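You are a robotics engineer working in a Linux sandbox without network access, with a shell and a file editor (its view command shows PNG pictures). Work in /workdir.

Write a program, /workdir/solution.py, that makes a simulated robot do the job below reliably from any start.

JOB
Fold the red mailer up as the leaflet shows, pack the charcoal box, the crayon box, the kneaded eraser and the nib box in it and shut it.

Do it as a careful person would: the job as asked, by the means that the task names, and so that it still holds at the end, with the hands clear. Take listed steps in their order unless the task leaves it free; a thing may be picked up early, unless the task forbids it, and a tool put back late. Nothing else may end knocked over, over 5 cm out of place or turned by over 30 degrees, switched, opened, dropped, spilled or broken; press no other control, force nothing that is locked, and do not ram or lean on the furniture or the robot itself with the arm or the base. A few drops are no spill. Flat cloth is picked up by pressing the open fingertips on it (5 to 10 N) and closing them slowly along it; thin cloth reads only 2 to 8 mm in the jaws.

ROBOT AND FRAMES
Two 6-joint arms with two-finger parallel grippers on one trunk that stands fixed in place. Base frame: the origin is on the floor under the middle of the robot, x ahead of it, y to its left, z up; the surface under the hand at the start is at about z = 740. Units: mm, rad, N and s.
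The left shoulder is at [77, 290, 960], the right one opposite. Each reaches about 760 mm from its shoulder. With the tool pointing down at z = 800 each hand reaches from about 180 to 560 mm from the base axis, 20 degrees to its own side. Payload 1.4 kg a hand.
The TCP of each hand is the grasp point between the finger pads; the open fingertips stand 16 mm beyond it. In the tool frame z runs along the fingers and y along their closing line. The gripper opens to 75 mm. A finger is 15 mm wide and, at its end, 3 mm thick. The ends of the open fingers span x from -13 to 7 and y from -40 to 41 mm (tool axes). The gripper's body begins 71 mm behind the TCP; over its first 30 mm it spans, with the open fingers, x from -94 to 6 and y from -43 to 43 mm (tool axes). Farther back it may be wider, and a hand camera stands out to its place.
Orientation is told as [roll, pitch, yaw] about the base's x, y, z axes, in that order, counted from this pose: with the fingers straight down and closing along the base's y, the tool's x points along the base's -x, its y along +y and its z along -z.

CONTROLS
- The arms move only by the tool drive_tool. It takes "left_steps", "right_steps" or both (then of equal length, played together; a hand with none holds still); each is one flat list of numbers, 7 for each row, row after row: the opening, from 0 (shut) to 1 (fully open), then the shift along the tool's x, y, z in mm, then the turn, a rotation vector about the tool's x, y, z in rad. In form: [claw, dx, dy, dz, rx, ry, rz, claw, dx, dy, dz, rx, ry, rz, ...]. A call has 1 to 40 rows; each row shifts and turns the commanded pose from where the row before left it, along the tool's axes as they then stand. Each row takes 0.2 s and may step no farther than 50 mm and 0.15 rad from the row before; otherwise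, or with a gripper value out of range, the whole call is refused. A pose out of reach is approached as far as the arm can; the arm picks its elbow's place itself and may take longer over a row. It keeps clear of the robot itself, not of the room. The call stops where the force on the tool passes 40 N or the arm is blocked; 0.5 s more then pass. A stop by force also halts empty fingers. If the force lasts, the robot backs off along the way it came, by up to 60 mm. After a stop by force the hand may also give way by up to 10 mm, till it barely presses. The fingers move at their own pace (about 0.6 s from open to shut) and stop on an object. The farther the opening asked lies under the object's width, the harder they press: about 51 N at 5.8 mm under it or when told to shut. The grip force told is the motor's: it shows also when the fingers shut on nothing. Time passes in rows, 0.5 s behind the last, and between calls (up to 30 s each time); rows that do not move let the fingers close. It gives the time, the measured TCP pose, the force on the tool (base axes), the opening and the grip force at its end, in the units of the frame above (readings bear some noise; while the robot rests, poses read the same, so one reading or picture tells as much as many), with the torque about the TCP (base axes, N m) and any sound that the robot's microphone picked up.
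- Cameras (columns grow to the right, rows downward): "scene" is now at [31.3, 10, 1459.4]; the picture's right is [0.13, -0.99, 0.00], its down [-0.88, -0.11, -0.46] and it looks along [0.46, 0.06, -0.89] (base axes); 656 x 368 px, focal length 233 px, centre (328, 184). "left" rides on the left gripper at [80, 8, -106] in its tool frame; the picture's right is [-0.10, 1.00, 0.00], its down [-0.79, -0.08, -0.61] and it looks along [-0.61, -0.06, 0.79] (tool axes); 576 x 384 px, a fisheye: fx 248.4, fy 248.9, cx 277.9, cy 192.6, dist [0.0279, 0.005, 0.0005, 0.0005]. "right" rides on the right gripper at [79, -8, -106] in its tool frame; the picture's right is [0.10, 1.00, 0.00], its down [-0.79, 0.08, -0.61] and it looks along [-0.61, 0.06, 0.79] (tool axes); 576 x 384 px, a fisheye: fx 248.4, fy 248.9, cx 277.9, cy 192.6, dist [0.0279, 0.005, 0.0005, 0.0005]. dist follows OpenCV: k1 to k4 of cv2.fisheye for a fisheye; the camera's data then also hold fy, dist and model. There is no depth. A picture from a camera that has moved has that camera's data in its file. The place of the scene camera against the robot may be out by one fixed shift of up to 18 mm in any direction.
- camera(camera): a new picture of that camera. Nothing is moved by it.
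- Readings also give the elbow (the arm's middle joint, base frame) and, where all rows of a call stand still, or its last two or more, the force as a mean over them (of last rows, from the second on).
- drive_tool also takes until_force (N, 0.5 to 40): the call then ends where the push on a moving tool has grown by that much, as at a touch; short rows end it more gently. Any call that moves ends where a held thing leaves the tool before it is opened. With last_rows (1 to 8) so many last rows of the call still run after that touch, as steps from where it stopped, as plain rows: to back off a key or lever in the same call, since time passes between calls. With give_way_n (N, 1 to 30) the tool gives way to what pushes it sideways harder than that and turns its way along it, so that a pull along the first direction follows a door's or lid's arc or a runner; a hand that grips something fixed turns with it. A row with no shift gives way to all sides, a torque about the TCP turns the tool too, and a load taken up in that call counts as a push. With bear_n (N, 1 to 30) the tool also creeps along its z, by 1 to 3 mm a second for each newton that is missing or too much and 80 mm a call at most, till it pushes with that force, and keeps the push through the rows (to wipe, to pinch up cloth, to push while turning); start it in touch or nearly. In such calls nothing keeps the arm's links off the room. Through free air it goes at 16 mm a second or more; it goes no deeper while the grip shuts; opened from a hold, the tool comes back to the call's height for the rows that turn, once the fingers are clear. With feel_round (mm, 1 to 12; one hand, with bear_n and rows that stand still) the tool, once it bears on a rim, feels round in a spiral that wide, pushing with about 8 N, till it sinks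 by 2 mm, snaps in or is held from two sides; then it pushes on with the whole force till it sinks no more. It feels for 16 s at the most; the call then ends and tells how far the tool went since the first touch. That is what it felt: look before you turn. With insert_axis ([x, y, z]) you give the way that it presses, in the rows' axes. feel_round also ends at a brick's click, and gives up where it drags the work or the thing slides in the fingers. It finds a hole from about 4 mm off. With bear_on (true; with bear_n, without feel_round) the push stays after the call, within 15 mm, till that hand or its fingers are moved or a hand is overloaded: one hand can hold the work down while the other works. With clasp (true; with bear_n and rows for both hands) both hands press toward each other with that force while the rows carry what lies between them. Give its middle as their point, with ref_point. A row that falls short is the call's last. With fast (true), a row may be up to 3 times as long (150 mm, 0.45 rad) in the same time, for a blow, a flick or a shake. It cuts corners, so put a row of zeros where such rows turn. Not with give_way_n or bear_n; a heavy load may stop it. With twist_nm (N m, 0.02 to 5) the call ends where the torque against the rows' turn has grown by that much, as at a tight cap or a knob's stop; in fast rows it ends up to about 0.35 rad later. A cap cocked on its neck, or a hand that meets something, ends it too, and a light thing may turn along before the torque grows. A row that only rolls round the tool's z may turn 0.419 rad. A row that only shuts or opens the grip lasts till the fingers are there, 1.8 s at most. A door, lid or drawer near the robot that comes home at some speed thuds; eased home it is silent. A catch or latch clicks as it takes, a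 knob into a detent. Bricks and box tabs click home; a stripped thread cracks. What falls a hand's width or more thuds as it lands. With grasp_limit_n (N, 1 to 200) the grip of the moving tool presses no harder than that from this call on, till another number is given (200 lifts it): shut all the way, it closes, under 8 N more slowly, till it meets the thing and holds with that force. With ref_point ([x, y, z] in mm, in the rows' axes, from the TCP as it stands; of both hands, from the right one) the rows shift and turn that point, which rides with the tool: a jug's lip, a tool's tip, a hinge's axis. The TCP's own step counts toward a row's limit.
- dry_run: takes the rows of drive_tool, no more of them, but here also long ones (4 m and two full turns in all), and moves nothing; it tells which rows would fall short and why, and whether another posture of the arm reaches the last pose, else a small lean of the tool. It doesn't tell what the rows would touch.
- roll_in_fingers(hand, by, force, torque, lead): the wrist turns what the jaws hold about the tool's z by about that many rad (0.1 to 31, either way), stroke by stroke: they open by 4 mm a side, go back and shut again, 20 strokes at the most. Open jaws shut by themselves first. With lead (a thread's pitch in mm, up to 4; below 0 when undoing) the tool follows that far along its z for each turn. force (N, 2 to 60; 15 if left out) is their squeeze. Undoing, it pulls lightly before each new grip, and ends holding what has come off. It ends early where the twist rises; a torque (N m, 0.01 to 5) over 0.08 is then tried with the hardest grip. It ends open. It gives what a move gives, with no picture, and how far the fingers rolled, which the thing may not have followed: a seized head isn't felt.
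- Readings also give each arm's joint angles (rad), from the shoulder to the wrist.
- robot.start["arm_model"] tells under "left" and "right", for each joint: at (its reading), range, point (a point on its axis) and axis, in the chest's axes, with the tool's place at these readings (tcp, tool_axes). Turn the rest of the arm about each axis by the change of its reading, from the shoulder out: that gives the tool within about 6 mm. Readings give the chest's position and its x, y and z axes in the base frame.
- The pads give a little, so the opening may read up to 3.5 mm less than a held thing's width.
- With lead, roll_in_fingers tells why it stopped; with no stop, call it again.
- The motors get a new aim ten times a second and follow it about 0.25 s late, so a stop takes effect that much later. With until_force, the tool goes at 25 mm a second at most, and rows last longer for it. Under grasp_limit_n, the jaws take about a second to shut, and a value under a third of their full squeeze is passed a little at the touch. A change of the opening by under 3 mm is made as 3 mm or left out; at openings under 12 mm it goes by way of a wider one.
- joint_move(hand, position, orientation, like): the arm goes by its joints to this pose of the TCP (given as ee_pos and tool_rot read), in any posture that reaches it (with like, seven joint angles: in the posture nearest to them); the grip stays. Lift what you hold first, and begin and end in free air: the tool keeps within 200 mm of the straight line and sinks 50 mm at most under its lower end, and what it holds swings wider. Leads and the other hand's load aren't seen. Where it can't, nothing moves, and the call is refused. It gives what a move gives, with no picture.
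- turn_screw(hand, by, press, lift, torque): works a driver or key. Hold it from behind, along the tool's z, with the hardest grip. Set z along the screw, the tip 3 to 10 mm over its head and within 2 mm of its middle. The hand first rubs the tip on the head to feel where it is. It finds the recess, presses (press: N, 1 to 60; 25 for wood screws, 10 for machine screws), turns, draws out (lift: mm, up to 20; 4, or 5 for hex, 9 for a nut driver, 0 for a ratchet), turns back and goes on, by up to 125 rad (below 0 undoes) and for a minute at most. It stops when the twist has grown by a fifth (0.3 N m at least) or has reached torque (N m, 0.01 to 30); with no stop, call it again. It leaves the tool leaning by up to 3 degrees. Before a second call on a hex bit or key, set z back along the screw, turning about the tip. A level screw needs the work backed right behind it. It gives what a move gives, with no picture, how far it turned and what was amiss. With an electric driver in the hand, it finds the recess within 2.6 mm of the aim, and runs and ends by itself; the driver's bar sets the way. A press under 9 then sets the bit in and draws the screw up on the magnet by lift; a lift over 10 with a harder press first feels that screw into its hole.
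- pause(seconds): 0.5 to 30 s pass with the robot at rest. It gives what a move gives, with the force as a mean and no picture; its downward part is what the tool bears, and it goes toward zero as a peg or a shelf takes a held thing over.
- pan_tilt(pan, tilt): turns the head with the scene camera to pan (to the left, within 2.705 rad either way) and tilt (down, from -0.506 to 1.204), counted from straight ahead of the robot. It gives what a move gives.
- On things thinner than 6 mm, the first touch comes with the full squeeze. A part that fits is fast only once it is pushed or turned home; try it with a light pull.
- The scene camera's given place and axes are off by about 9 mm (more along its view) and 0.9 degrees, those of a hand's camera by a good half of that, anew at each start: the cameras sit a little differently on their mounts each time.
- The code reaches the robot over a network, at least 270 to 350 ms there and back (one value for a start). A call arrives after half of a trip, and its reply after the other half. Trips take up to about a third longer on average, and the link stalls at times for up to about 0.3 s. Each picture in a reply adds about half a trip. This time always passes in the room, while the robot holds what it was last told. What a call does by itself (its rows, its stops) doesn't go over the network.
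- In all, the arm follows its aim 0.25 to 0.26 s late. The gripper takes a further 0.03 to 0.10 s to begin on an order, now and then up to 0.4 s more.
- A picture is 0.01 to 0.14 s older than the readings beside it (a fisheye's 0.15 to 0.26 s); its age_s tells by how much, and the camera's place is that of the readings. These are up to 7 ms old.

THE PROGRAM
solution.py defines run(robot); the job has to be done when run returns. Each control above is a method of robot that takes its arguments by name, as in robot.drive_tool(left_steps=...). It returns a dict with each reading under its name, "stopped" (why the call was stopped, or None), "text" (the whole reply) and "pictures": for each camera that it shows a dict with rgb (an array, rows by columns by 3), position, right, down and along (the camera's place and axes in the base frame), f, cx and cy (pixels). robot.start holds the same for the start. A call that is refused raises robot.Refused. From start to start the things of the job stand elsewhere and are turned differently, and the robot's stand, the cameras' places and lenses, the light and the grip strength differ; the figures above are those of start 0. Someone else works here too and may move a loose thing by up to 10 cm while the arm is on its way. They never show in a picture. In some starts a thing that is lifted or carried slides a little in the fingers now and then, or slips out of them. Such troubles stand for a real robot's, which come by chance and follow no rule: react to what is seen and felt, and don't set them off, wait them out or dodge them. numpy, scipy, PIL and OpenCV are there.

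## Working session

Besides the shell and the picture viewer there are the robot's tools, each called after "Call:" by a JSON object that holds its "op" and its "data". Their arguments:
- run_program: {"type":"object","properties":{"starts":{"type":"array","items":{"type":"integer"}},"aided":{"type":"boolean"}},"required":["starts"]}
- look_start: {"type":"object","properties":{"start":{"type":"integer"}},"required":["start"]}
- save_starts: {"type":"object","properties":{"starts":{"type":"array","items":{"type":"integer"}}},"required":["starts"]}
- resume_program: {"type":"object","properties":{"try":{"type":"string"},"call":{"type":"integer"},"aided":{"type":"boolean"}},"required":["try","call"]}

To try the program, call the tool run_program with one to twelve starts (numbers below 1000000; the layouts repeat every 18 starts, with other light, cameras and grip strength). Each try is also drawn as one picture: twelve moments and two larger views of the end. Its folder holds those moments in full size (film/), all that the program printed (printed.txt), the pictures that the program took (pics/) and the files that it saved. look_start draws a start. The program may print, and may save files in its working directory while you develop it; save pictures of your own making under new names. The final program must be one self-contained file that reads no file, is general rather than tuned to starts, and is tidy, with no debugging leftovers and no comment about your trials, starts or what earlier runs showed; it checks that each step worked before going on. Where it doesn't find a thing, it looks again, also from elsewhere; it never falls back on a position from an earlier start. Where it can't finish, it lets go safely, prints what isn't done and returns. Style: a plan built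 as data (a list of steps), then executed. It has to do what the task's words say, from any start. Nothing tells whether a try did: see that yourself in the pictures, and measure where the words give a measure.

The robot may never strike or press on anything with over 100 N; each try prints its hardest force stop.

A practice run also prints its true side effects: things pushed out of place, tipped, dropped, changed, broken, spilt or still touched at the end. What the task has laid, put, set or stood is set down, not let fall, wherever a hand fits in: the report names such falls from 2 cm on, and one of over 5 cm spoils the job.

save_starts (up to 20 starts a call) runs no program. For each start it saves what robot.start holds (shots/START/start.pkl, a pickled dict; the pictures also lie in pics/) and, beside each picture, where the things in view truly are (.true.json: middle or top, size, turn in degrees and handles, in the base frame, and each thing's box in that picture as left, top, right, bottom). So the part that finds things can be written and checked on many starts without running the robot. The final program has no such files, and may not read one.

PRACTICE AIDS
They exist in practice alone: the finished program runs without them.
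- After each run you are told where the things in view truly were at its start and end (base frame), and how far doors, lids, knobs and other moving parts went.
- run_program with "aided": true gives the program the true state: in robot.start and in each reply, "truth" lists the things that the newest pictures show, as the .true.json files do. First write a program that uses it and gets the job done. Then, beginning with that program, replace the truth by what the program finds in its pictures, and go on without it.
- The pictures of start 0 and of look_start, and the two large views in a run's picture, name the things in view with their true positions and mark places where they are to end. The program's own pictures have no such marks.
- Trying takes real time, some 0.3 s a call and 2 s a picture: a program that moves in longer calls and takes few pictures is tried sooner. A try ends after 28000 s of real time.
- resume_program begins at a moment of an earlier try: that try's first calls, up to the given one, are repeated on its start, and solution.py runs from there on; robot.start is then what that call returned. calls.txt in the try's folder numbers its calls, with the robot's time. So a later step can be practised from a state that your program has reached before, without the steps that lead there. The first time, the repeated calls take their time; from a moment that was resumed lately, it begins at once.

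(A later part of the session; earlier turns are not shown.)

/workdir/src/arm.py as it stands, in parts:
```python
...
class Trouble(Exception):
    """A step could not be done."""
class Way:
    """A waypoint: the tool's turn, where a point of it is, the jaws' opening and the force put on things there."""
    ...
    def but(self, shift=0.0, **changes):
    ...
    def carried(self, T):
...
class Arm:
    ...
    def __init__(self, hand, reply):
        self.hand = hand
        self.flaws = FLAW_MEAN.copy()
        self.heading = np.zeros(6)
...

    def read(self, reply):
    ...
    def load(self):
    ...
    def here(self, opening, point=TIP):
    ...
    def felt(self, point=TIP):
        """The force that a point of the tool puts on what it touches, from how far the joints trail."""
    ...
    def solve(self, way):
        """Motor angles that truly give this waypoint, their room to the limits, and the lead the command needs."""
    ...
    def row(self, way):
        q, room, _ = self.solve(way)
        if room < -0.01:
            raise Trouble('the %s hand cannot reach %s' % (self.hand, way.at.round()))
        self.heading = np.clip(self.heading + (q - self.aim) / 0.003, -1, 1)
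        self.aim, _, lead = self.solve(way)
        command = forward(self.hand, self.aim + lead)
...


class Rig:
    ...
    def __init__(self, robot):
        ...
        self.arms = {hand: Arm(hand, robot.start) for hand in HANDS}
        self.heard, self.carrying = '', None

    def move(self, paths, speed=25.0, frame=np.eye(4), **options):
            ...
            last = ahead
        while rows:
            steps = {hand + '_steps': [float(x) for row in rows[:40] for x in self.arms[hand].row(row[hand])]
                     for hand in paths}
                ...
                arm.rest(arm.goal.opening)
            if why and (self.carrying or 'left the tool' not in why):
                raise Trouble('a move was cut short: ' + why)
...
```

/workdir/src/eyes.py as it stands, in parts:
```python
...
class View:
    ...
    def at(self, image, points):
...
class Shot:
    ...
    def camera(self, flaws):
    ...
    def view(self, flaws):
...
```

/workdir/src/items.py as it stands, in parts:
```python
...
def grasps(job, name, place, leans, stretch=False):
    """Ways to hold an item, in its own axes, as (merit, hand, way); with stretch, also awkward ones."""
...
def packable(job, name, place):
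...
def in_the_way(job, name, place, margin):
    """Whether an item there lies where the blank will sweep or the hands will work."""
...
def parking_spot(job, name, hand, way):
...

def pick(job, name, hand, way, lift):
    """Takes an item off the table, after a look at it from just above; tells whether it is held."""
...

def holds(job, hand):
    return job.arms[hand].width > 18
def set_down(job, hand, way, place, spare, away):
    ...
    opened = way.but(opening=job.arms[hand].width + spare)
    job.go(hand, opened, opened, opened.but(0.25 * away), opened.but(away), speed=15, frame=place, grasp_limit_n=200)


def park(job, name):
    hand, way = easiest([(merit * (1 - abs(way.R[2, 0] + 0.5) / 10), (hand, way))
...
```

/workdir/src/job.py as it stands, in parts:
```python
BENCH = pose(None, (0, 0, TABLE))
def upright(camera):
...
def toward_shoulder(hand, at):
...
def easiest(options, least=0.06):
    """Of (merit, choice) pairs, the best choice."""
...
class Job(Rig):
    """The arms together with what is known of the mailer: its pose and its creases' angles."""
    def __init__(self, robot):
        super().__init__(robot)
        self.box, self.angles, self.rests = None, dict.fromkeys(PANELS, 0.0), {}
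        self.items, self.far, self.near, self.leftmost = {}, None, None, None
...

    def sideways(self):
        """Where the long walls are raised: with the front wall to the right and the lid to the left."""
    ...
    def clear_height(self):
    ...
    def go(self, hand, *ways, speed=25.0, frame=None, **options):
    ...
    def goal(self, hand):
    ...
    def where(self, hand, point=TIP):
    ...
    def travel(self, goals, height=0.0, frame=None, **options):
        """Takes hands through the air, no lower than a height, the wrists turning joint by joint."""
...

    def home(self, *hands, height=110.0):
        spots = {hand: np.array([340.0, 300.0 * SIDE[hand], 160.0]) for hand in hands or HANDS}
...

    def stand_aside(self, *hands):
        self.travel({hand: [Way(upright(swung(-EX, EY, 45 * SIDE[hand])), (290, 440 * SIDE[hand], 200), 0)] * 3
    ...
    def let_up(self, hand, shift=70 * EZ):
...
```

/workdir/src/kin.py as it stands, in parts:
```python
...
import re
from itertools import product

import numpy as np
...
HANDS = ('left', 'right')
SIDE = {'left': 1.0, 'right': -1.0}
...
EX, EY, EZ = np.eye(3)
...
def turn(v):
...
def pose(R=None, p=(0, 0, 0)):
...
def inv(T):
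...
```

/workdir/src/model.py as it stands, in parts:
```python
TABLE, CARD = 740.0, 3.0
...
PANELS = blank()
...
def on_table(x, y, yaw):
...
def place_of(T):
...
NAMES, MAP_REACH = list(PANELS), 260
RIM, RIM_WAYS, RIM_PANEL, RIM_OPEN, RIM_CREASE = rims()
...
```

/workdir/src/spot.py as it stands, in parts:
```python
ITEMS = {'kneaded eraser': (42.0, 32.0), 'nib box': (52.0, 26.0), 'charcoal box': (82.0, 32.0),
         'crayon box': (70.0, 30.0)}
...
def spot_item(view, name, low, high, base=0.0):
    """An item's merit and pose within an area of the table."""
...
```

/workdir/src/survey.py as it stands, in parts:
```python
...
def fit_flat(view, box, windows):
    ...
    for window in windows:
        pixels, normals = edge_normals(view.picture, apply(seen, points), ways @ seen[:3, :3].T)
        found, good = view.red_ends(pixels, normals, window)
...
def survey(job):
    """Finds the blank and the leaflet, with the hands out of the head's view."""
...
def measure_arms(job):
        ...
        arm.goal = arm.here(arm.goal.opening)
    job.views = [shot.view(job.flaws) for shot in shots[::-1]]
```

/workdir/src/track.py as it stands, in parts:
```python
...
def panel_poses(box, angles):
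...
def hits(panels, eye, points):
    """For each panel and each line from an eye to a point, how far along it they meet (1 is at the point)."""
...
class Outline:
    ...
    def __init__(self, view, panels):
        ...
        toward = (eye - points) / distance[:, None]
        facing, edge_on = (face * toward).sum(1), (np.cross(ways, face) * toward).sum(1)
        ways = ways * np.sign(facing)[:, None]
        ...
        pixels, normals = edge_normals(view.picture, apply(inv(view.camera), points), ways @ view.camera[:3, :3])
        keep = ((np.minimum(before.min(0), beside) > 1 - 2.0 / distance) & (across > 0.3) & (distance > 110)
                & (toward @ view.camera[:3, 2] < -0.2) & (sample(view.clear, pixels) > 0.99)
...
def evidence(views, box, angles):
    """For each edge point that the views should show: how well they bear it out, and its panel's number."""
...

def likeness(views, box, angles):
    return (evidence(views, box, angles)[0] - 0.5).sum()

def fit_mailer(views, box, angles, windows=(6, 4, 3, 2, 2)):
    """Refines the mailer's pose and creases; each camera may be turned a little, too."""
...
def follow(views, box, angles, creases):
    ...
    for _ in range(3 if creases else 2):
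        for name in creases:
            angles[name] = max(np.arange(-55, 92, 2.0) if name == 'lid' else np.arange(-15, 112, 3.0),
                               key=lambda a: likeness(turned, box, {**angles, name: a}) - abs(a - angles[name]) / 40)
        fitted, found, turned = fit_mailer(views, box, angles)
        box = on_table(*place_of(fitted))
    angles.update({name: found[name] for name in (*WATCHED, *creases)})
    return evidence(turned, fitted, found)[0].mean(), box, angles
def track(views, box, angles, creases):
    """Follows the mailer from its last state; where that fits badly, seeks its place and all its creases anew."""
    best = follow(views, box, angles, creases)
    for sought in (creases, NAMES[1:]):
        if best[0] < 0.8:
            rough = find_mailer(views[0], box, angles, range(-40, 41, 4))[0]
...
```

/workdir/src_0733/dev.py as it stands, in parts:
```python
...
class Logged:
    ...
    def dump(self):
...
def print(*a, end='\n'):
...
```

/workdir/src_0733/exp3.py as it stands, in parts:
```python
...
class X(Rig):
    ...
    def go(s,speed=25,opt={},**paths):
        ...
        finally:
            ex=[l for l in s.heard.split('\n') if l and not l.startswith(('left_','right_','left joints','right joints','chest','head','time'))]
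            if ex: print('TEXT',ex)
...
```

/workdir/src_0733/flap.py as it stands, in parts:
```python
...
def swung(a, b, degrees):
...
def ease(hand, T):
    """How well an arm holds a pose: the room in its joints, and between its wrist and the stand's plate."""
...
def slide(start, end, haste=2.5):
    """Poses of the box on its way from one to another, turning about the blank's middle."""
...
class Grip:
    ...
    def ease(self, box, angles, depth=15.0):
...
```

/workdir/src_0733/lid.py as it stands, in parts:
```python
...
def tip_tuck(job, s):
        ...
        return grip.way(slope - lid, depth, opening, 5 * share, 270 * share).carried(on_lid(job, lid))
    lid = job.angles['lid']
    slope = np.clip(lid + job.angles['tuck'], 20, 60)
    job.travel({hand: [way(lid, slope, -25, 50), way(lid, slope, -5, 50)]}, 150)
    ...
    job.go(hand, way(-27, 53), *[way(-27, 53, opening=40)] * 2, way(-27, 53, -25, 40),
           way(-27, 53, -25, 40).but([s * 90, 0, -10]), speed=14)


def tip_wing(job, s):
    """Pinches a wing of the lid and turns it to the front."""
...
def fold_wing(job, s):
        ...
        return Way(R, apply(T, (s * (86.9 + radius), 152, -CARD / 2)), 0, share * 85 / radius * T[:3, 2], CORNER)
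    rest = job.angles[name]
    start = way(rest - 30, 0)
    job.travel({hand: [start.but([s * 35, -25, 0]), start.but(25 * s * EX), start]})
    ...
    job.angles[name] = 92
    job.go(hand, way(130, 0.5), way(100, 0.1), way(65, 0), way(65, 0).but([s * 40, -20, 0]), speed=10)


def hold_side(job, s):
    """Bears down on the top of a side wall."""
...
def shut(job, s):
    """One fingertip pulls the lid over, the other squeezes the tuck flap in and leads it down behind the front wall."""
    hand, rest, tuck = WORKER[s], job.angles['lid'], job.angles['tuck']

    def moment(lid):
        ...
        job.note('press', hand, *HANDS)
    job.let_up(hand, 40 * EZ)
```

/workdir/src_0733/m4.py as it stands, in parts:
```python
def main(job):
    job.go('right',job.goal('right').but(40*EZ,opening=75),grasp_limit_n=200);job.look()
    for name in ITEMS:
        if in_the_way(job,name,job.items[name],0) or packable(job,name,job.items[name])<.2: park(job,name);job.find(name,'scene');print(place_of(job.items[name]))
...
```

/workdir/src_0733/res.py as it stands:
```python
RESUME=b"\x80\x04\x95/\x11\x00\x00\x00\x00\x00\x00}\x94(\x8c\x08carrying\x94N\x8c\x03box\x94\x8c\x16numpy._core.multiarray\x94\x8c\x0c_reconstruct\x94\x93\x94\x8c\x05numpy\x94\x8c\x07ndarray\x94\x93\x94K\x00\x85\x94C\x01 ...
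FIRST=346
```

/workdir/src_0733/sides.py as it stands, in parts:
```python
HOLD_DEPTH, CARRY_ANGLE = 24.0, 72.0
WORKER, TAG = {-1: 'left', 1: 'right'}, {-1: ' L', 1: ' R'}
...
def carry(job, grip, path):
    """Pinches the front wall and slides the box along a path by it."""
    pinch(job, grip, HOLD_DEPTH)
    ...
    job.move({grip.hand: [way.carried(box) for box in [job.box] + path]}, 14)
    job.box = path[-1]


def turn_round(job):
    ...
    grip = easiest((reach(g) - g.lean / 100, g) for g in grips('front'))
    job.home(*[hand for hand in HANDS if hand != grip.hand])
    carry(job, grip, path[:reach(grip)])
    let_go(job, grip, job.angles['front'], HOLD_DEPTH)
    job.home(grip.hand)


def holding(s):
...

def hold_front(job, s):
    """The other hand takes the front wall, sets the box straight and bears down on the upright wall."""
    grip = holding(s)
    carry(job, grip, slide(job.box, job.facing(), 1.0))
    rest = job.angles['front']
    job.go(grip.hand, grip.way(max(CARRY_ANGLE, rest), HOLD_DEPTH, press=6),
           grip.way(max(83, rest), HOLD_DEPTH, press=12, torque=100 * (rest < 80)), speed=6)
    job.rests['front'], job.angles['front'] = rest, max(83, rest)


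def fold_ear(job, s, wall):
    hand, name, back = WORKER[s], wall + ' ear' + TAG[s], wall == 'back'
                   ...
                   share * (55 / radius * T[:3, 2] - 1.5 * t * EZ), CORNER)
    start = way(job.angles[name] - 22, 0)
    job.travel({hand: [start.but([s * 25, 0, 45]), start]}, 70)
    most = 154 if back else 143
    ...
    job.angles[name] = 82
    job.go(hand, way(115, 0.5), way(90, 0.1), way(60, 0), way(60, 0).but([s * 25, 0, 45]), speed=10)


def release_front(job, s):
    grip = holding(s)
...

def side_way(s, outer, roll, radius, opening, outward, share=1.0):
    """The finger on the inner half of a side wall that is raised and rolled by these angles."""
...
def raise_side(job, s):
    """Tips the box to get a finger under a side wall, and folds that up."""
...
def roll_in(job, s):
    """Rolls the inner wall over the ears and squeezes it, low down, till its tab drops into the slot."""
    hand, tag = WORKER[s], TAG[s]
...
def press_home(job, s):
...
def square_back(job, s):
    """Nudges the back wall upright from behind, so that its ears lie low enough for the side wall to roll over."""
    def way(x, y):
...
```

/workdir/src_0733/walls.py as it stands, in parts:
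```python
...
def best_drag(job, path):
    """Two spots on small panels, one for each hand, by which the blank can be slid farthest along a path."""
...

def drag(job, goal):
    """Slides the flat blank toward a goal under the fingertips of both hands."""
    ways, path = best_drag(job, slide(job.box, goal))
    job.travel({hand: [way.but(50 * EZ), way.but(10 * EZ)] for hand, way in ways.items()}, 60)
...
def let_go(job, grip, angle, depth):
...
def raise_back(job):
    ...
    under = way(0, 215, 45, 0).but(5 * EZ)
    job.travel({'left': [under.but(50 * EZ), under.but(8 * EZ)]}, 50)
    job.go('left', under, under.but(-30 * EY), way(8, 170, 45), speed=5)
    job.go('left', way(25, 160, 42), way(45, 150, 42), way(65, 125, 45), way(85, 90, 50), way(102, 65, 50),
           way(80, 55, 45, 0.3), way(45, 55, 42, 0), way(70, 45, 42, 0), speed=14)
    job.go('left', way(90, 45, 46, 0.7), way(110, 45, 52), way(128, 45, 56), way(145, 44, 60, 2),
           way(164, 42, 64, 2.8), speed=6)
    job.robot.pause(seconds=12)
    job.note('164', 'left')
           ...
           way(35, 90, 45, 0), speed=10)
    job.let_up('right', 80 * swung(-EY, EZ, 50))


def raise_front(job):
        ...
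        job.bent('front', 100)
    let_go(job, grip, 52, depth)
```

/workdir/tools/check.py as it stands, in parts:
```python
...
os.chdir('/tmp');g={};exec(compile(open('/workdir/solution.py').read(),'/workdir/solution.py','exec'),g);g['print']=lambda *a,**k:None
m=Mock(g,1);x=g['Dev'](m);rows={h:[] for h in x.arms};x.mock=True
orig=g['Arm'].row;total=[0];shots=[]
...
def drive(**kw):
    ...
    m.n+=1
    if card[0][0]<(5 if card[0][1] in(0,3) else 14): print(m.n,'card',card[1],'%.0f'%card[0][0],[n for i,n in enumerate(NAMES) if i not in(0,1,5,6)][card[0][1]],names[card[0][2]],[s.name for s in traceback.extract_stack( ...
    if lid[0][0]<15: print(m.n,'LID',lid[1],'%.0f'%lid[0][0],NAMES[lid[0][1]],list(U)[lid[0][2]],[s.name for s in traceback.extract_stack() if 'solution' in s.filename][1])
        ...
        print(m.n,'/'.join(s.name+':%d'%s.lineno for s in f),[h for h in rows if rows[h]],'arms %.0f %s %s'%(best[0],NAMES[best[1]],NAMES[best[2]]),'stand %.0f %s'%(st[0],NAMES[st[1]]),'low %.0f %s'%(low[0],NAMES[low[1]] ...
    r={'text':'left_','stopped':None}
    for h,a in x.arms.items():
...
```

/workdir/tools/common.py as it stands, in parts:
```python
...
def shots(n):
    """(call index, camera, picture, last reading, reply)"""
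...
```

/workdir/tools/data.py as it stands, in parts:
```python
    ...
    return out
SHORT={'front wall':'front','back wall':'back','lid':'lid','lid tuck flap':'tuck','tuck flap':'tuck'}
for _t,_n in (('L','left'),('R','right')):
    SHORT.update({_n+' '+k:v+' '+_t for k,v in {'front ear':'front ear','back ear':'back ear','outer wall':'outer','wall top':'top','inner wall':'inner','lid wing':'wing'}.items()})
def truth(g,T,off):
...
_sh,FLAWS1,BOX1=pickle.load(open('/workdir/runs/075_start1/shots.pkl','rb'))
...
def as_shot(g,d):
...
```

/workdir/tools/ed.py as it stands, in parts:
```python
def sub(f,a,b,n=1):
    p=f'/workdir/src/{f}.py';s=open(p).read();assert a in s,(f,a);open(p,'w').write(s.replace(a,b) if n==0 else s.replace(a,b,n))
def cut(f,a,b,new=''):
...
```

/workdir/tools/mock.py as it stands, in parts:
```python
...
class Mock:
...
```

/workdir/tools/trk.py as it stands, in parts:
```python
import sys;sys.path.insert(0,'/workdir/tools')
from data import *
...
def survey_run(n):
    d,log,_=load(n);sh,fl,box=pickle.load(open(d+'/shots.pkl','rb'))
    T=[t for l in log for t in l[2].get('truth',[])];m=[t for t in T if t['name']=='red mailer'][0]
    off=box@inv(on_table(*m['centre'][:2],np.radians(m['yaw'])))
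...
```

View /workdir/pics/t.png

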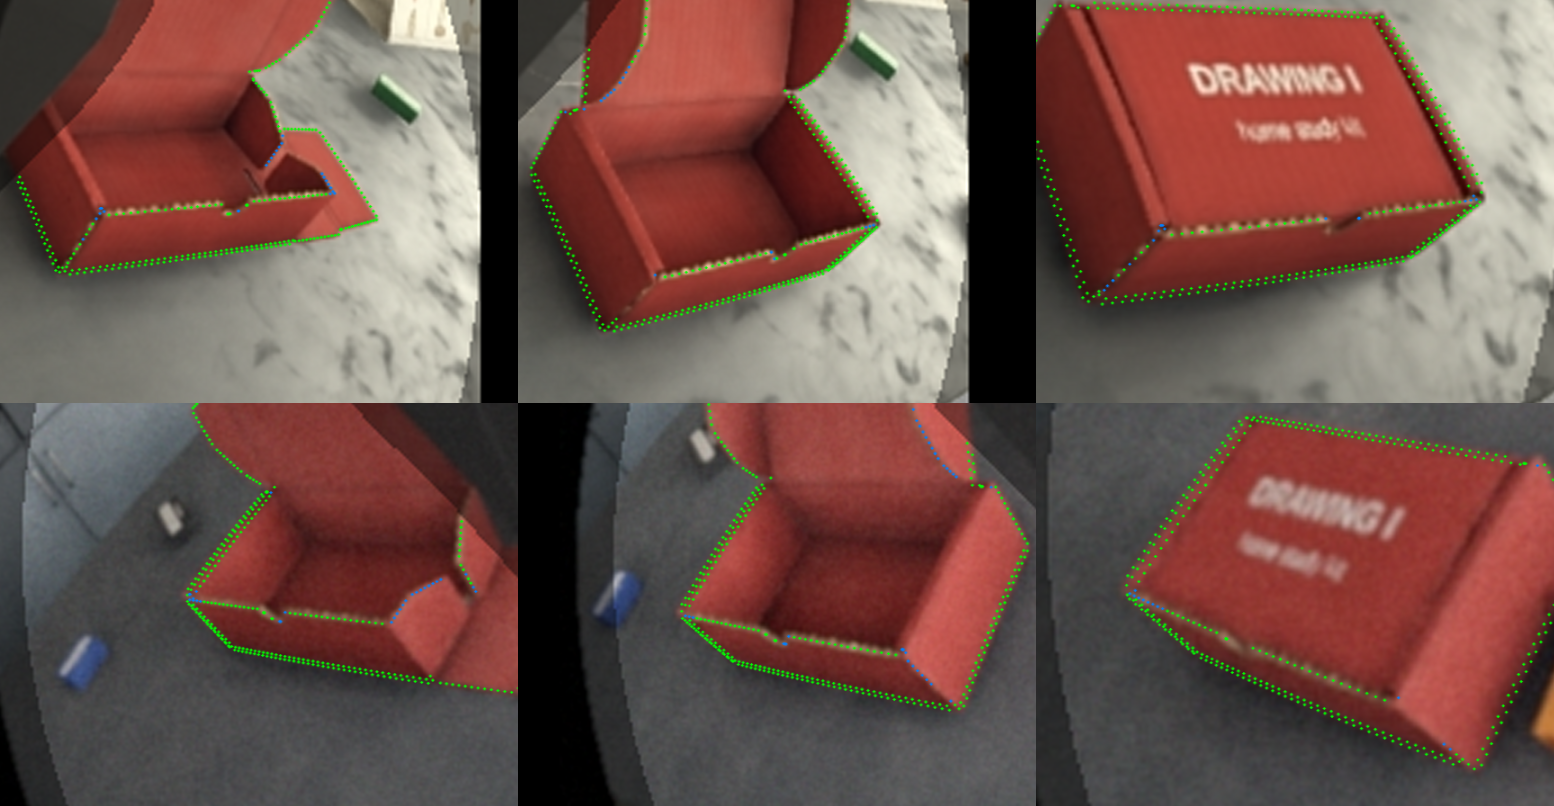

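```bash
cd /workdir && python - <<'EOF'
import sys;sys.path.insert(0,'/workdir/tools')
from ed import *
cut('track','        facing, edge_on =','        pixels, normals = edge','''        beyond = np.cross(ways, face)
        facing, edge_on = np.sign((face * toward).sum(1))[:, None], (beyond * toward).sum(1)
        ways, outward = ways * facing, np.cross(ways * facing, toward)
        across = np.linalg.norm(outward, axis=1) + 1e-9
        before = hits(panels, eye, points - 1.5 * beyond)
        before[RIM_PANEL, np.arange(len(RIM))] = np.inf
        beside = hits(panels, eye, points + 1.8 * outward / across[:, None]).min(0)
        stripe = np.isfinite(beside)
        points = points + CARD / 2 * facing * ~stripe[:, None] * face
''')
sub('track',"(np.minimum(before.min(0), beside) > 1 - 2.0 / distance) &","(before.min(0) > 1) & (beside > 1 - 2.0 / distance) &")
cut('track','def likeness','def fit_mailer','''def covered(view, panels):
    """The red area, in square centimetres, that the panels cover in a view, less twice the area that is not red."""
    mask = np.zeros(view.red.shape, np.uint8)
    pixels = view.pixels(np.einsum('nij,nj->ni', panels[RIM_PANEL, :3, :3], RIM) + panels[RIM_PANEL, :3, 3])
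    for k in range(len(panels)):
        cv2.fillPoly(mask, [pixels[RIM_PANEL == k].round().astype(np.int32)], 1)
    scale = np.linalg.norm(view.camera[:3, 3] - panels[0, :3, 3]) / view.picture['f'] / 10
    return ((3 * view.red[mask > 0] - 2) * view.clear[mask > 0]).sum() * scale ** 2


def likeness(views, box, angles):
    return (evidence(views, box, angles)[0] - 0.4).sum() + 0.5 * sum(covered(v, panel_poses(box, angles)) for v in views)


''')
EOF
cat > /tmp/t.py <<'EOF'
import sys;sys.path.insert(0,'/workdir/tools')
from trk import *
sets=pickle.load(open('/workdir/pics/sets1.pkl','rb'))
def T(run,call,wrong,cre,shift=(0,0,0),right={}):
    s=[s for s in sets if s['run']==run and s['call']==call][0]
    views=[as_shot(g,x).view(FLAWS1) for x in s['shots'][-3:]]
    ang={**dict.fromkeys(PANELS,0.),**{k:v for k,v in s['ang'].items() if k in PANELS},**right}
    t=time.time();q,b,a=track(views,s['box']@pose(turn(np.radians(shift[2])*EZ),(*shift[:2],0)),{**ang,**wrong},cre)
    print(run,call,'%.1fs q %.2f'%(time.time()-t,q),(place_of(inv(s['box'])@b)*[1,1,57.3]).round(1),{k:(round(a[k]),round(ang[k]),k in s['fresh']) for k in ang if k in wrong or abs(a[k]-ang[k])>3})
T(43,98,{'back':0},['back']);T(43,98,{'front':0},['front']);T(43,98,{},[],(80,-50,25));
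T(50,176,{'front ear R':0,'back ear R':20},['front ear R','back ear R']);T(43,98,{'front ear R':80,'back ear L':80},['front ear R','back ear L']);T(50,146,{'front ear L':0,'back ear L':20},['front ear L','back ear L'])
T(50,176,{'outer R':90,'top R':90,'inner R':90},['outer R','inner R','top R'])
T(70,280,{'outer R':90,'top R':90,'inner R':90},['outer R','inner R','top R'])
T(70,280,{'lid':91},['lid']);T(70,280,{'wing L':30,'tuck':20},['tuck','wing L']);T(74,392,{'lid':50},['lid']);T(74,392,{'lid':91},['lid']);T(70,393,{'lid':91,'tuck':88},['lid','tuck'],(4,4,4));T(71,387,{'lid':91,'tuck':88},['lid','tuck'])
T(28,4,{'back':84},['back']);T(28,4,{'front':14,'tuck':14},['front','tuck'])
EOF
python /tmp/t.py
```

```text
43 98 0.9s q 0.90 [-1.  -0.7  0.6] {'back': (80, 81, False)}
43 98 0.9s q 0.90 [-1.  -0.8  0.6] {'front': (55, 55, True)}
43 98 0.4s q 0.90 [-1.1 -0.8  0.7] {}
50 176 1.5s q 0.90 [1.1 0.5 0.1] {'front ear R': (90, 86, True), 'back ear R': (83, 81, True)}
43 98 1.6s q 0.90 [-1.  -0.8  0.6] {'back ear L': (-12, -11, True), 'front ear R': (1, 0, True)}
50 146 1.5s q 0.96 [-1.4  0.8 -0. ] {'back': (86, 78, False), 'lid': (1, 4, False), 'front ear L': (93, 86, True), 'back ear L': (86, 85, True)}
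50 176 2.3s q 0.83 [0.1 1.1 0.3] {'outer R': (-4, 0, True), 'top R': (95, 1, True), 'inner R': (110, 1, True)}
70 280 2.2s q 0.89 [0.4 1.3 0.6] {'outer R': (88, 90, True), 'top R': (65, 94, True), 'inner R': (107, 85, True)}
70 280 1.3s q 0.90 [0.5 1.5 0.7] {'lid': (-30, -31, False)}
70 280 1.6s q 0.90 [0.4 1.6 0.7] {'tuck': (80, 81, True), 'wing L': (91, 92, True)}
74 392 1.3s q 0.90 [0.4 0.9 0.4] {'lid': (84, 91, True)}
74 392 1.3s q 0.90 [0.4 0.9 0.4] {'lid': (84, 91, True)}
70 393 2.0s q 0.85 [-0.2  0.9  0.2] {'lid': (50, 50, True), 'tuck': (71, 72, True)}
71 387 1.9s q 0.90 [2.4 1.  0.1] {'lid': (-2, -26, False), 'tuck': (75, 74, True)}
28 4 0.8s q 0.94 [-0.2  0.1 -0.1] {'back': (0, 0, False)}
28 4 1.5s q 0.94 [-0.2  0.  -0.1] {'front': (-1, 0, False), 'tuck': (0, 0, False)}
```

```bash
cd /workdir && python - <<'EOF'
import sys;sys.path.insert(0,'/workdir/tools')
from ed import *
cut('track','        for name in creases:\n            angles[name] = max','        fitted, found','''        for name in creases:
            angles = max(({**angles, name: a, name.replace('top', 'inner'): a}
                          for a in (np.arange(-55, 92, 2.0) if name == 'lid' else np.arange(-15, 112, 3.0))),
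                         key=lambda tried: likeness(turned, box, tried) - abs(tried[name] - angles[name]) / 40)
''')
sub('track',"for name in (*WATCHED, *creases)})","for name in (*WATCHED, *creases) if not name.startswith('top')})")
sub('track',"for sought in (creases, NAMES[1:]):\n        if best[0] < 0.8:","for sought, least in ((creases, 0.8), ([name for name in NAMES[1:] if not name.startswith('inner')], 0.72)):\n        if best[0] < least:")
# rig
sub('arm','''        q, room, _ = self.solve(way)
        if room < -0.01:
            raise Trouble('the %s hand cannot reach %s' % (self.hand, way.at.round()))
        self.heading = np.clip(self.heading + (q - self.aim) / 0.003, -1, 1)
''','''        self.heading = np.clip(self.heading + (self.solve(way)[0] - self.aim) / 0.003, -1, 1)
''')
sub('arm',"self.heard, self.carrying = '', None","self.heard = ''")
sub('arm','''        while rows:
''','''        for hand in paths:
            if min(self.arms[hand].solve(row[hand])[1] for row in rows) < -0.01:
                raise Trouble('the %s hand cannot reach far enough' % hand)
        while rows:
''')
sub('arm',"if why and (self.carrying or 'left the tool' not in why):","if why and 'left the tool' not in why:")
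# job
cut('job','        self.box, self.angles, self.rests','        self.flaws','''        self.box, self.angles, self.views = None, dict.fromkeys(PANELS, 0.0), []
        self.holder, self.front_rest = None, 0.0
        self.items, self.packed, self.clicked = {}, set(), set()
        self.far = self.near = self.leftmost = None
''')
sub('job','''    def sideways(self):''','''    def look(self, *creases):
        """Takes the free hands to their sides and finds the mailer anew; the named creases may have moved far."""
        free = [hand for hand in HANDS if hand != self.holder]
        self.home(*free)
        self.views = [self.view(camera) for camera in ('scene', *free)]
        share, box, angles = track(self.views, self.box, self.angles, creases)
        self.share = share
        if share < 0.6:
            raise Trouble('the mailer is not seen clearly')
        self.box, self.angles = box, angles

    def lies_at(self, goal, within, degrees):
        return (np.linalg.norm(self.box[:3, 3] - goal[:3, 3]) < within
                and abs(place_of(inv(goal) @ self.box)[2]) < np.radians(degrees))

    def sideways(self):''')
cut('job','    def home(self','    def stand_aside','''    def home(self, *hands):
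        ways = {hand: Way(upright(-EX), (340, 300 * SIDE[hand], TABLE + 160), 0) for hand in hands}
        away = {hand: [way] * 2 for hand, way in ways.items() if np.abs(self.arms[hand].goal.pose - way.pose).max() > 0.01}
        if away:
            self.travel(away, 110, np.eye(4))

''')
for f in ('sides',):
    sub(f,"job.rests['front']","job.front_rest",0)
# walls
sub('walls','''def drag(job, goal):
    """Slides the flat blank toward a goal under the fingertips of both hands."""
    ways, path = best_drag(job, slide(job.box, goal))''','''def drag(job):
    """Slides and turns the flat blank under the fingertips of both hands."""
    ways, path = best_drag(job, slide(job.box, job.sideways()))''')
sub('walls',"    job.box = path[-1]\n","    job.box = path[-1]\n    job.look()\n")
sub('walls',"           grasp_limit_n=200)\n","           grasp_limit_n=200)\n    job.look(grip.name)\n")
sub('walls','''    job.travel({'left': [under.but(50 * EZ), under.but(8 * EZ)]}, 50)
    job.go('left', under, under.but(-30 * EY), way(8, 170, 45), speed=5)
    job.go('left', way(25, 160, 42), way(45, 150, 42), way(65, 125, 45), way(85, 90, 50), way(102, 65, 50),
           way(80, 55, 45, 0.3), way(45, 55, 42, 0), way(70, 45, 42, 0), speed=14)
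''','''    job.travel({'left': [under.but(50 * EZ), under.but(8 * EZ)]}, 50)
    if job.angles['back'] < 60:
        job.go('left', under, under.but(-30 * EY), way(8, 170, 45), speed=5)
        job.go('left', way(25, 160, 42), way(45, 150, 42), way(65, 125, 45), way(85, 90, 50), way(102, 65, 50),
               way(80, 55, 45, 0.3), speed=14)
    job.go('left', way(45, 55, 42, 0), way(70, 45, 42, 0), speed=14)
''')
sub('walls',"    job.let_up('right', 80 * swung(-EY, EZ, 50))\n","    job.let_up('right', 80 * swung(-EY, EZ, 50))\n    job.look('back', 'back ear L', 'back ear R')\n")
sub('walls',"    let_go(job, grip, 52, depth)\n","    let_go(job, grip, 52, depth)\n    job.look('front')\n")
# sides
cut('sides',"    job.home(*[hand for hand in HANDS if hand != grip.hand])","    carry(job, grip, path[")
sub('sides',"    job.home(grip.hand)\n","    job.look()\n")
cut('sides','def hold_front','def fold_ear','''def can_hold(job, s):
    return min(holding(s).ease(box, [job.angles['front'], CARRY_ANGLE], HOLD_DEPTH)
               for box in [job.box] + slide(job.box, job.facing(), 1.0)) > 0.08 and job.lies_at(job.facing(), 110, 30)


def hold_front(job, s):
    """For work on side s, the other hand takes the front wall, sets the box straight and bears down on it."""
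    grip = holding(s)
    if job.holder == grip.hand:
        return
    release_front(job)
    if not can_hold(job, s):
        turn_round(job)
    carry(job, grip, slide(job.box, job.facing(), 1.0))
    rest = job.angles['front']
    job.go(grip.hand, grip.way(max(CARRY_ANGLE, rest), HOLD_DEPTH, press=6),
           grip.way(np.clip(rest, 83, 90), HOLD_DEPTH, press=12, torque=100 * (rest < 80)), speed=6)
    job.holder, job.front_rest, job.angles['front'] = grip.hand, min(rest, 90), 88
    job.look('front')


def release_front(job):
    if job.holder:
        s = SIDE[job.holder]
        grip, job.holder, job.angles['front'] = holding(s), None, job.front_rest
        job.go(grip.hand, grip.way(job.front_rest, HOLD_DEPTH, press=4), speed=6)
        let_go(job, grip, job.front_rest, HOLD_DEPTH)
        job.go(grip.hand, job.goal(grip.hand).but([-s * 90, -20, 20]), speed=40)
        job.look('front')


def set_straight(job):
    if not job.lies_at(job.facing(), 15, 7):
        hold_front(job, 1)
    release_front(job)


''')
s=open('src/sides.py').read();i=s.index('def release_front(job, s)');j=s.index('def side_way');open('src/sides.py','w').write(s[:i]+s[j:])
sub('sides',"    start = way(job.angles[name] - 22, 0)\n","    hold_front(job, s)\n    start = way(job.angles[name] - 22, 0)\n")
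sub('sides',"way(60, 0).but([s * 25, 0, 45]), speed=10)\n","way(60, 0).but([s * 25, 0, 45]), speed=10)\n    job.look(name)\n")
add('sides','''

def is_rolled(job, s):
    return job.angles['outer' + TAG[s]] > 78 and job.angles['top' + TAG[s]] + job.angles['inner' + TAG[s]] > 155


def fold_side(job, s):
    hold_front(job, s)
    if job.angles['back'] < 87 and not job.clicked:
        square_back(job, s)
        job.look('back')
    raise_side(job, s)
    roll_in(job, s)
    press_home(job, s)
    job.look('outer' + TAG[s], 'top' + TAG[s])
    if 'click' in job.heard and is_rolled(job, s):
        job.clicked.add(s)
        job.angles.update({name + TAG[s]: 90.0 for name in ('outer', 'top', 'inner', 'front ear', 'back ear')})
''')
# lid
sub('lid',"    lid = job.angles['lid']\n    slope","    hold_front(job, s)\n    lid = job.angles['lid']\n    slope")
sub('lid',".but([s * 90, 0, -10]), speed=14)\n",".but([s * 90, 0, -10]), speed=14)\n    job.look('lid', 'tuck')\n")
sub('lid',"    rest = job.angles[name]\n    start","    hold_front(job, s)\n    if job.angles[name] < 40:\n        tip_wing(job, s)\n    rest = job.angles[name]\n    start")
sub('lid',".but([s * 40, -20, 0]), speed=10)\n",".but([s * 40, -20, 0]), speed=10)\n    job.look('lid', name)\n")
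sub('lid',"    hand, rest, tuck = WORKER[s], job.angles['lid'], job.angles['tuck']\n","    set_straight(job)\n    hold_side(job, -s)\n    hand, rest = WORKER[s], job.angles['lid']\n")
sub('lid',"    job.let_up(hand, 40 * EZ)\n","    job.let_up(hand, 40 * EZ)\n    job.let_up(WORKER[-s], np.array([-s * 30, 0, 35]))\n    job.angles.update(lid=90, tuck=88)\n    job.look('lid', 'tuck')\n")
# items
cut('items','def pick(job','def holds','''def seek(job, name, views, reach=np.inf):
    """Notes where views show an item best, within reach of its last place; tells whether they do."""
    last = job.items[name][:2, 3] if name in job.items else np.zeros(2)
    low, high = np.maximum(last - reach, (190, -460)), np.minimum(last + reach, (job.far - 5, 460))
    merit, place = max((spot_item(view, name, low, high) for view in views), key=lambda match: match[0])
    job.tell('seek', name, [view.name for view in views], round(merit, 2), place_of(place).round(2))
    if merit > 0.6:
        job.items[name] = place
    return merit > 0.6


def find(job, name):
    """Finds an item near its last place, else anywhere, else from other points of view."""
    if seek(job, name, job.views[:3], 130 if name in job.items else np.inf):
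        return
    for x, y in ((300, 420), (450, 330), (330, 200)):
        job.travel({hand: [Way(upright(toward_shoulder(hand, (x, y * SIDE[hand]))), (x, y * SIDE[hand], 170), 75)] * 2
                    for hand in HANDS}, 110, BENCH)
        if seek(job, name, [job.view(camera) for camera in ('scene', *HANDS)]):
            return job.home(*HANDS)
    raise Trouble('the %s is not to be seen' % name)


def find_items(job):
    job.look()
    for name in ITEMS:
        find(job, name)
    places = np.array([place[:3, 3] for place in job.items.values()])
    job.near = min(job.box[0, 3] - 70, job.far - 345, places[:, 0].min() - 15)
    job.leftmost = max(345.0, places[:, 1].max())


def pick(job, name, hand, way):
    """Takes an item off the table, after a look at it from just above."""
    was = job.items[name]
    job.travel({hand: [way.but(45 * EZ, opening=75)] * 2}, job.clear_height(), was)
    if not seek(job, name, [job.view(hand)], 25) or abs(job.items[name][:3, 0] @ was[:3, 0]) < 0.95:
        job.items[name] = was
        raise Trouble('the %s is not where it was' % name)
    place = job.items[name] = job.items[name] @ pose(turn(np.pi * EZ * (job.items[name][:3, 0] @ was[:3, 0] < 0)))
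    job.go(hand, way.but(22 * EZ), way, way, speed=10, frame=place)
    job.go(hand, *[way.but(opening=0)] * 6, frame=place, grasp_limit_n=ITEM_SQUEEZE)
    job.go(hand, way.but(22 * EZ, opening=0), speed=15, frame=place)


''')
cut('items','def park(job',None,'''def misplaced(job):
    return [name for name, at in job.items.items() if in_the_way(job, name, at, 0) or packable(job, name, at) < 0.2]


def park(job):
    """Moves one item to where it is out of the way and handy to pack."""
    for name in misplaced(job):
        find(job, name)
    name, hand, way = easiest([(merit * (1 - abs(way.R[2, 0] + 0.5) / 10), (name, hand, way)) for name in misplaced(job)
                               for merit, hand, way in grasps(job, name, job.items[name], (0, 20, 35, 45, 51), True)], 0.0)
    spot = parking_spot(job, name, hand, way)
    pick(job, name, hand, way)
    if holds(job, hand):
        job.travel({hand: [way.but(22 * EZ, opening=0)]}, 0, spot)
    if holds(job, hand):
        job.items[name] = spot
        set_down(job, hand, way, spot, 22, 50 * EZ)
    job.look()
    find(job, name)


def pack(job, name):
    """Carries an item over the front wall, in under the lid's flap, and sets it down in its place in the row."""
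    set_straight(job)
    find(job, name)
    hand, way = easiest((merit, (hand, way)) for merit, hand, way in grasps(job, name, job.items[name], [PACK_LEAN]))
    x, held = SLOTS[name], way.but(opening=0)

    def place(y, z, pitch=0.0, x=x):
        R = turn(-0.004 * SLOTS[name] * EY) @ turn(np.radians(pitch) * EX) @ turn(-np.sign(way.R[0, 0]) * np.pi / 2 * EZ)
        return pose(R, (x, y, CARD + z + 0.06 * abs(SLOTS[name])))
    pick(job, name, hand, way)
    if holds(job, hand):
        job.travel({hand: [held.carried(place(-30, 25, x=-165 * SIDE[hand]))]})
    if holds(job, hand):
        job.go(hand, held.carried(place(-30, 66, 8, -150 * SIDE[hand])), held.carried(place(-25, 66, 8)))
        if holds(job, hand):
            job.go(hand, *[held.carried(place(*at)) for at in ((-2, 64, 8), (0, 35, 8), (3, 15, 4))], speed=12)
        if holds(job, hand):
            set_down(job, hand, way, job.box @ place(4, 0), 5, 20 * EZ)
            job.packed.add(name)
            job.items[name] = job.box @ place(4, 0)
        free = way.but(opening=job.goal(hand).opening)
        job.go(hand, *[free.carried(place(*at)) for at in ((-12, 35, 6), (-30, 66, 8), (-30, 66, 8, -150 * SIDE[hand]))])
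    job.look()
''')
open('src/plan.py','w').write('''Step = namedtuple('Step', 'name act done tries')


def bent(crease, least):
    return lambda job: job.angles[crease] >= least


PLAN = [
    Step('find the mailer and measure the arms', measure_arms, lambda job: job.views, 3),
    Step('find the things to pack', find_items, lambda job: job.near is not None, 2),
    Step('make room', park, lambda job: not misplaced(job), 8),
    Step('slide the mailer round', drag, lambda job: job.lies_at(job.sideways(), 15, 7), 6),
    Step("lift the front wall's edge", pry_front, bent('front', 8), 3),
    Step("lift the lid's edge", pry_tuck, bent('tuck', 8), 3),
    Step('raise the back wall', raise_back, bent('back', 72), 3),
    Step('raise the front wall', raise_front, bent('front', 38), 3),
    Step('turn the front wall to the robot', turn_round, partial(can_hold, s=1), 4),
    *[Step('fold the %s %s ear in' % (WORKER[s], wall), partial(fold_ear, s=s, wall=wall),
           bent(wall + ' ear' + TAG[s], 65), 3) for s in (1, -1) for wall in ('front', 'back')],
    *[Step('roll the %s wall in' % WORKER[s], partial(fold_side, s=s), lambda job, s=s: s in job.clicked, 1)
      for s in (-1, 1)],
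    Step("fold the lid's tuck flap", partial(tip_tuck, s=1), bent('tuck', 68), 3),
    *[Step("fold the lid's %s wing" % WORKER[s], partial(fold_wing, s=s), bent('wing' + TAG[s], 83), 3) for s in (1, -1)],
    *[Step('pack the ' + name, partial(pack, name=name), lambda job, name=name: name in job.packed, 4) for name in SLOTS],
    Step('shut the lid', partial(shut, s=1), bent('lid', 79), 1),
]


def back_off(job):
    """Eases off, opens the jaws a little and draws both hands back along their fingers and to their sides."""
    for hand in sorted(HANDS, key=lambda hand: hand == job.holder):
        arm = job.arms[hand]
        way = arm.here(arm.goal.opening)
        opened = way.but(opening=arm.width + 20)
        with suppress(Trouble):
            job.move({hand: [way, opened, opened, opened.but(-45 * way.R[:, 2])]}, 10, grasp_limit_n=200)
        with suppress(Trouble):
            job.home(hand)
    job.holder = None


def carry_out(job, step):
    """Tries a step till it is seen to be done; tells whether it is."""
    for _ in range(step.tries):
        if step.done(job):
            break
        job.begin(step)
        try:
            step.act(job)
        except Trouble as trouble:
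            print('%s: %s' % (step.name, trouble))
            job.tell(traceback.format_exc()[-900:])
            back_off(job)
            if job.views:
                with suppress(Trouble):
                    job.look('front')
    return step.done(job)


def run(robot):
    job = Job(robot)
    for number, step in enumerate(PLAN):
        if not carry_out(job, step):
            back_off(job)
            print('Not done: ' + '; '.join(step.name for step in PLAN[number:]))
            return
    print('The mailer is folded, packed and shut.')
''')
sub('kin','from itertools import product\n','from collections import namedtuple\nfrom contextlib import suppress\nfrom functools import partial\nfrom itertools import product\n')
EOF
cp src/devjob.py src/devjob_old.py
cat > src/devjob.py <<'EOF'
import traceback,time as _time
SHORT={'front wall':'front','back wall':'back','lid':'lid','lid tuck flap':'tuck','tuck flap':'tuck'}
for _t,_n in (('L','left'),('R','right')):
    SHORT.update({_n+' '+k:v+' '+_t for k,v in {'front ear':'front ear','back ear':'back ear','outer wall':'outer','wall top':'top','inner wall':'inner','lid wing':'wing'}.items()})
class Dev(Job):
    def __init__(s,robot):
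        Job.__init__(s,robot); s.r=robot; s.off=None; s.true=None; s.ang={}; s.things={}; s.fresh=set(); s.shots=[]; s.looks=[]; s.step=0; s.told={}
        if RESUME:
            st=_pk.loads(RESUME)
            for h,d in st.pop('arms').items(): d['goal']=Way(*d['goal']);s.arms[h].__dict__.update(d)
            s.__dict__.update(st)
    def n(s): return FIRST+len(s.r.log)-1
    def tell(s,*a): print('   ',*a)
    def begin(s,step):
        s.step=PLAN.index(step);s.r.states[s.n()]=s.state()
        print('==',s.n(),step.name,'t=%d'%[l[2]['time_s'] for l in s.r.log if 'time_s' in l[2]][-1])
    def state(s):
        st={k:v for k,v in s.__dict__.items() if k not in('r','robot','arms','views','shots','looks','heard')}
        st['arms']={h:dict(a.__dict__,goal=(a.goal.R,a.goal.at,a.goal.opening,a.goal.force,a.goal.point,a.goal.torque)) for h,a in s.arms.items()}
        return _pk.dumps(st)
    def move(s,*a,**k):
        n=len(s.heard)
        try: Job.move(s,*a,**k)
        finally:
            ex=[l for l in s.heard[n:].replace('time_s','\ntime_s').split('\n') if l and not l.startswith(('left_','right_','left joints','right joints','chest','head','time'))]
            if ex: print('%4d TEXT'%s.n(),ex)
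            s.r.states[s.n()]=s.state()
    def shot(s,c):
        x=Job.shot(s,c);s.shots.append((s.n(),dict(x.__dict__,picture=dict(x.picture,rgb=cv2.imencode('.png',x.picture['rgb'])[1]))))
        for t in s.r.log[-1][2].get('truth',[]):
            if t['name']=='red mailer': s.true=on_table(*t['centre'][:2],np.radians(t['yaw'])); s.m=t
            elif 'now' in t: n=SHORT.get(t['name'][11:],t['name'][11:]);s.ang[n]=t['now'];s.fresh.add(n)
            elif 'centre' in t and 'yaw' in t: s.things[t['name']]=on_table(*t['centre'][:2],np.radians(t['yaw']))
        return x
    def truly(s):
        if s.true is None: return print()
        if s.off is None: s.off=s.box@inv(s.true)
        new={k:v for k,v in s.ang.items() if abs(v-s.told.get(k,0))>2.5};s.told.update(new)
        print(' | true',(place_of(inv(s.box)@s.off@s.true)*[1,1,57.3]).round().astype(int),'z %d tilt %d'%(s.m['centre'][2]-741,s.m['tilt']) if s.m['tilt'] else '',{k:round(v) for k,v in new.items()} or '')
    def note(s,tag,h,*cams):
        a=s.arms[h];g=s.goal(h)
        print('%4d'%s.n(),tag,h[0],'off',(s.where(h,g.point)-g.at).round().astype(int),'F',(s.box[:3,:3].T@a.felt(g.point)).round().astype(int),'w',a.width,end='')
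        if 'truth' in s.r.start:
            for c in dict.fromkeys(cams or [h]): s.shot(c)
        s.truly()
    def look(s,*creases):
        s.fresh=set();before=(s.box.copy(),dict(s.angles));s.share=-1
        try: Job.look(s,*creases)
        finally:
            s.looks.append((s.n(),len(s.views),before,creases,s.box.copy(),dict(s.angles),{k:s.ang[k] for k in s.fresh}))
            print('%4d look q %.2f moved'%(s.n(),s.share),(place_of(inv(before[0])@s.box)*[1,1,57.3]).round().astype(int),{k:round(s.angles[k]) for k in s.angles if k in creases or abs(s.angles[k]-before[1][k])>2.5} or '',
                  *['ERR %s %+d'%(k,s.angles[k]-s.ang[k]) for k in s.fresh if k in (*WATCHED,*creases) and abs(s.angles[k]-s.ang[k])>4],end='');s.truly()
            s.r.states[s.n()]=s.state()
def run(robot):
    robot=Logged(robot);job=Dev(robot)
    try:
        if RESUME: job.look()
        for step in PLAN[job.step:LAST]:
            if not carry_out(job,step): print('FAILED',step.name);back_off(job);break
        else: print('DONE')
    except Exception: print(traceback.format_exc()[-1200:])
    finally:
        print('cpu',round(_time.process_time()));robot.dump();_pk.dump((job.shots,job.looks,job.flaws,job.off),open('shots.pkl','wb'))
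EOF
cat tools/res.py
```

```text
import sys,pickle;sys.path.insert(0,'/workdir/tools')
from mont import rd
import os
st=None;n=0
if len(sys.argv)>2:
    n=int(sys.argv[2]);f=rd(sys.argv[1])+'/states.pkl'
    if os.path.exists(f): S=pickle.load(open(f,'rb'));st=S[max(k for k in S if k<=n)]
open('/workdir/src/res.py','w').write('RESUME=%r\nFIRST=%d\n'%(st,n))
```

```bash
cd /workdir && python - <<'EOF'
import sys;sys.path.insert(0,'/workdir/tools')
from ed import *
sub('survey',"    job.views = [shot.view(job.flaws) for shot in shots[::-1]]\n","    job.views = [shots[-1].view(job.flaws)]\n")
sub('items',"    job.look()\n    for name in ITEMS:","    for name in ITEMS:")
sub('items',"job.views[:3]","job.views")
s=open('tools/res.py').read().replace("FIRST=%d\\n'%(st,n)","FIRST=%d\\nLAST=%s\\n'%(st,n,os.environ.get('LAST','99'))");open('tools/res.py','w').write(s)
s=open('tools/check.py').read()
s=s.replace("m=Mock(g,1);x=g['Dev'](m);rows={h:[] for h in x.arms};x.mock=True","""from layouts import L,foot
from data import truth
ST=int(sys.argv[1]);m=Mock(g,ST);x=g['Job'](m);rows={h:[] for h in x.arms}
_ap=g['arm_parts']
def thin(h,T,w):
    at=g['chain'](h,g['joints'](h,T)[0])[2];return _ap(h,T,w)[:-2]+[g['rod'](at[2],at[3],45),g['rod'](at[1],at[2],45)]
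g['arm_parts']=thin""")
s=s[:s.index('def note(')]+'''x.note=x.tell=x.begin=lambda *a:None
x.look=lambda *a:x.home(*[h for h in g['HANDS'] if h!=x.holder]);x.view=lambda c:None;g['seek']=lambda *a:True;g['holds']=lambda *a:True
T={}
for f in glob.glob(f'/workdir/shots/{ST}/pics/*true.json'):
    t=json.load(open(f));T.update(truth(g,t if isinstance(t,list) else t['things'],np.eye(4))['things'])
x.items={n:T[n] for n in g['ITEMS']};x.box=g['on_table'](*L[ST][:2],np.radians(L[ST][2]));x.far=float(os.environ.get('FAR',foot[ST]));x.stand_aside()
try:
    for step in g['PLAN'][1:int(os.environ.get('LAST',99))]:
        for _ in range(step.tries):
            if not step.done(x): step.act(x)
        if not step.done(x): print('NOT DONE',step.name)
    print('ok',m.n,'calls %.0f s'%total[0])
except g['Trouble'] as e: print('call',m.n+1,e,step.name,{h:a.aim.round(2) for h,a in x.arms.items()},[s.name+':%d'%s.lineno for s in traceback.extract_tb(e.__traceback__)][1:-1])
'''
s=s.replace("r={'text':'left_'","r={'text':'left_ click'").replace("if 'solution' in s.filename][1])","if 'solution' in s.filename][:2])")
open('tools/check.py','w').write(s)
EOF
cat > go.sh <<'EOF'
#!/bin/bash
# go.sh [run call]   (LAST=n limits the plan)
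cd /workdir; python tools/res.py $1 $2; ./build.sh kin.py cam.py model.py calib.py shape.py eyes.py track.py spot.py arm.py flap.py job.py survey.py walls.py sides.py lid.py items.py plan.py dev.py res.py devjob.py
EOF
./go.sh; time python tools/check.py 15 > /tmp/c15 & python tools/check.py 1 | cut -c1-150; wait; tail -3 /tmp/c15
```

```text
43 card right row 3/11 7 body front ['raise_back', 'hold_down']
44 card right row 0/13 10 body front ['raise_back', 'travel']
45 card right row 0/13 10 body front ['raise_back', 'go']
46 card right row 0/21 10 body front ['raise_back', 'go']
47 card right row 0/5 10 body front ['raise_back', 'go']
48 card right row 0/15 10 body front ['raise_back', 'go']
49 card left row 0/17 2 f+3 back ['raise_back', 'go']
49 LID left row 0/17 0 f-3 lid ['raise_back', 'go']
50 card right row 0/12 10 body front ['raise_back', 'let_up']
61 LID right row 18/22 0 f+2 wing L ['turn_round', 'carry']
74 LID right row 18/33 0 body wing R ['fold_ear', 'go']
75 LID right row 0/13 2 body wing R ['fold_ear', 'go']
80 fold_ear:1286/hold_front:1250/release_front:1267 ['left'] arms 99 upper upper stand 31 body low 87 f-2 room 0.04 far -419
91 LID left row 18/33 0 body wing L ['fold_ear', 'go']
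92 LID left row 0/13 2 body wing L ['fold_ear', 'go']
95 LID left row 6/10 4 f+2 wing L ['fold_side', 'square_back']
96 LID left row 0/10 5 f-2 wing L ['fold_side', 'square_back']
103 card left row 12/19 0 body inner L ['fold_side', 'roll_in']
104 card left row 6/8 0 f-2 front ear L ['fold_side', 'roll_in']
105 card left row 18/26 0 f-2 inner L ['fold_side', 'roll_in']
106 card left row 0/13 5 f-2 front ['fold_side', 'roll_in']
107 LID left row 18/34 11 f-3 tuck ['fold_side', 'press_home']
124 card right row 12/19 0 body inner R ['fold_side', 'roll_in']
125 card right row 3/8 0 f-2 outer R ['fold_side', 'roll_in']
126 card right row 18/26 0 f-2 outer R ['fold_side', 'roll_in']
127 card right row 0/13 5 f+2 front ['fold_side', 'roll_in']
128 LID right row 18/34 11 f+3 tuck ['fold_side', 'press_home']
132 LID right row 6/9 10 f+2 tuck ['tip_tuck', 'go']
133 LID right row 18/36 0 f-3 lid ['tip_tuck', 'go']
134 LID right row 12/15 0 f-2 tuck ['tip_tuck', 'go']
139 LID right row 21/28 6 f+2 tuck ['fold_wing', 'tip_wing']
140 LID right row 0/17 8 f+2 tuck ['fold_wing', 'tip_wing']
142 LID right row 12/37 0 f-2 wing R ['fold_wing', 'go']
143 LID right row 0/15 0 f-3 wing R ['fold_wing', 'go']
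156 LID left row 21/28 6 f-2 tuck ['fold_wing', 'tip_wing']
157 LID left row 0/17 8 f-2 tuck ['fold_wing', 'tip_wing']
159 LID left row 12/37 0 f-2 wing L ['fold_wing', 'go']
160 LID left row 0/15 0 f-2 wing L ['fold_wing', 'go']
173 card left row 6/7 9 body front ['pack', 'go']
174 card left row 3/5 4 body front ['pack', 'set_down']
174 LID left row 3/5 12 body wing L ['pack', 'set_down']
175 card left row 0/5 4 body front ['pack', 'set_down']
175 LID left row 0/5 13 body wing L ['pack', 'set_down']
184 card right row 6/7 9 body front ['pack', 'go']
185 card right row 3/5 3 body front ['pack', 'set_down']
185 LID right row 3/5 11 body wing R ['pack', 'set_down']
186 card right row 0/4 4 body front ['pack', 'set_down']
186 LID right row 0/4 11 body wing R ['pack', 'set_down']
195 card left row 6/7 14 f-3 front ['pack', 'go']
196 card left row 3/5 8 body front ['pack', 'set_down']
197 card left row 0/5 8 body front ['pack', 'set_down']
206 card right row 6/7 13 f+3 front ['pack', 'go']
207 card right row 3/5 7 body front ['pack', 'set_down']
208 card right row 0/4 8 body front ['pack', 'set_down']
214 LID right row 3/4 0 body tuck ['shut', 'go']
215 LID right row 6/11 0 f-2 tuck ['shut', 'go']
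216 LID right row 0/13 0 f-3 tuck ['shut', 'go']
ok 225 calls 756 s
213 LID right row 6/11 0 f-2 tuck ['shut', 'go']
214 LID right row 0/13 0 f-3 tuck ['shut', 'go']
ok 223 calls 753 s
real	0m21.463s
user	0m21.270s
sys	0m0.044s
```

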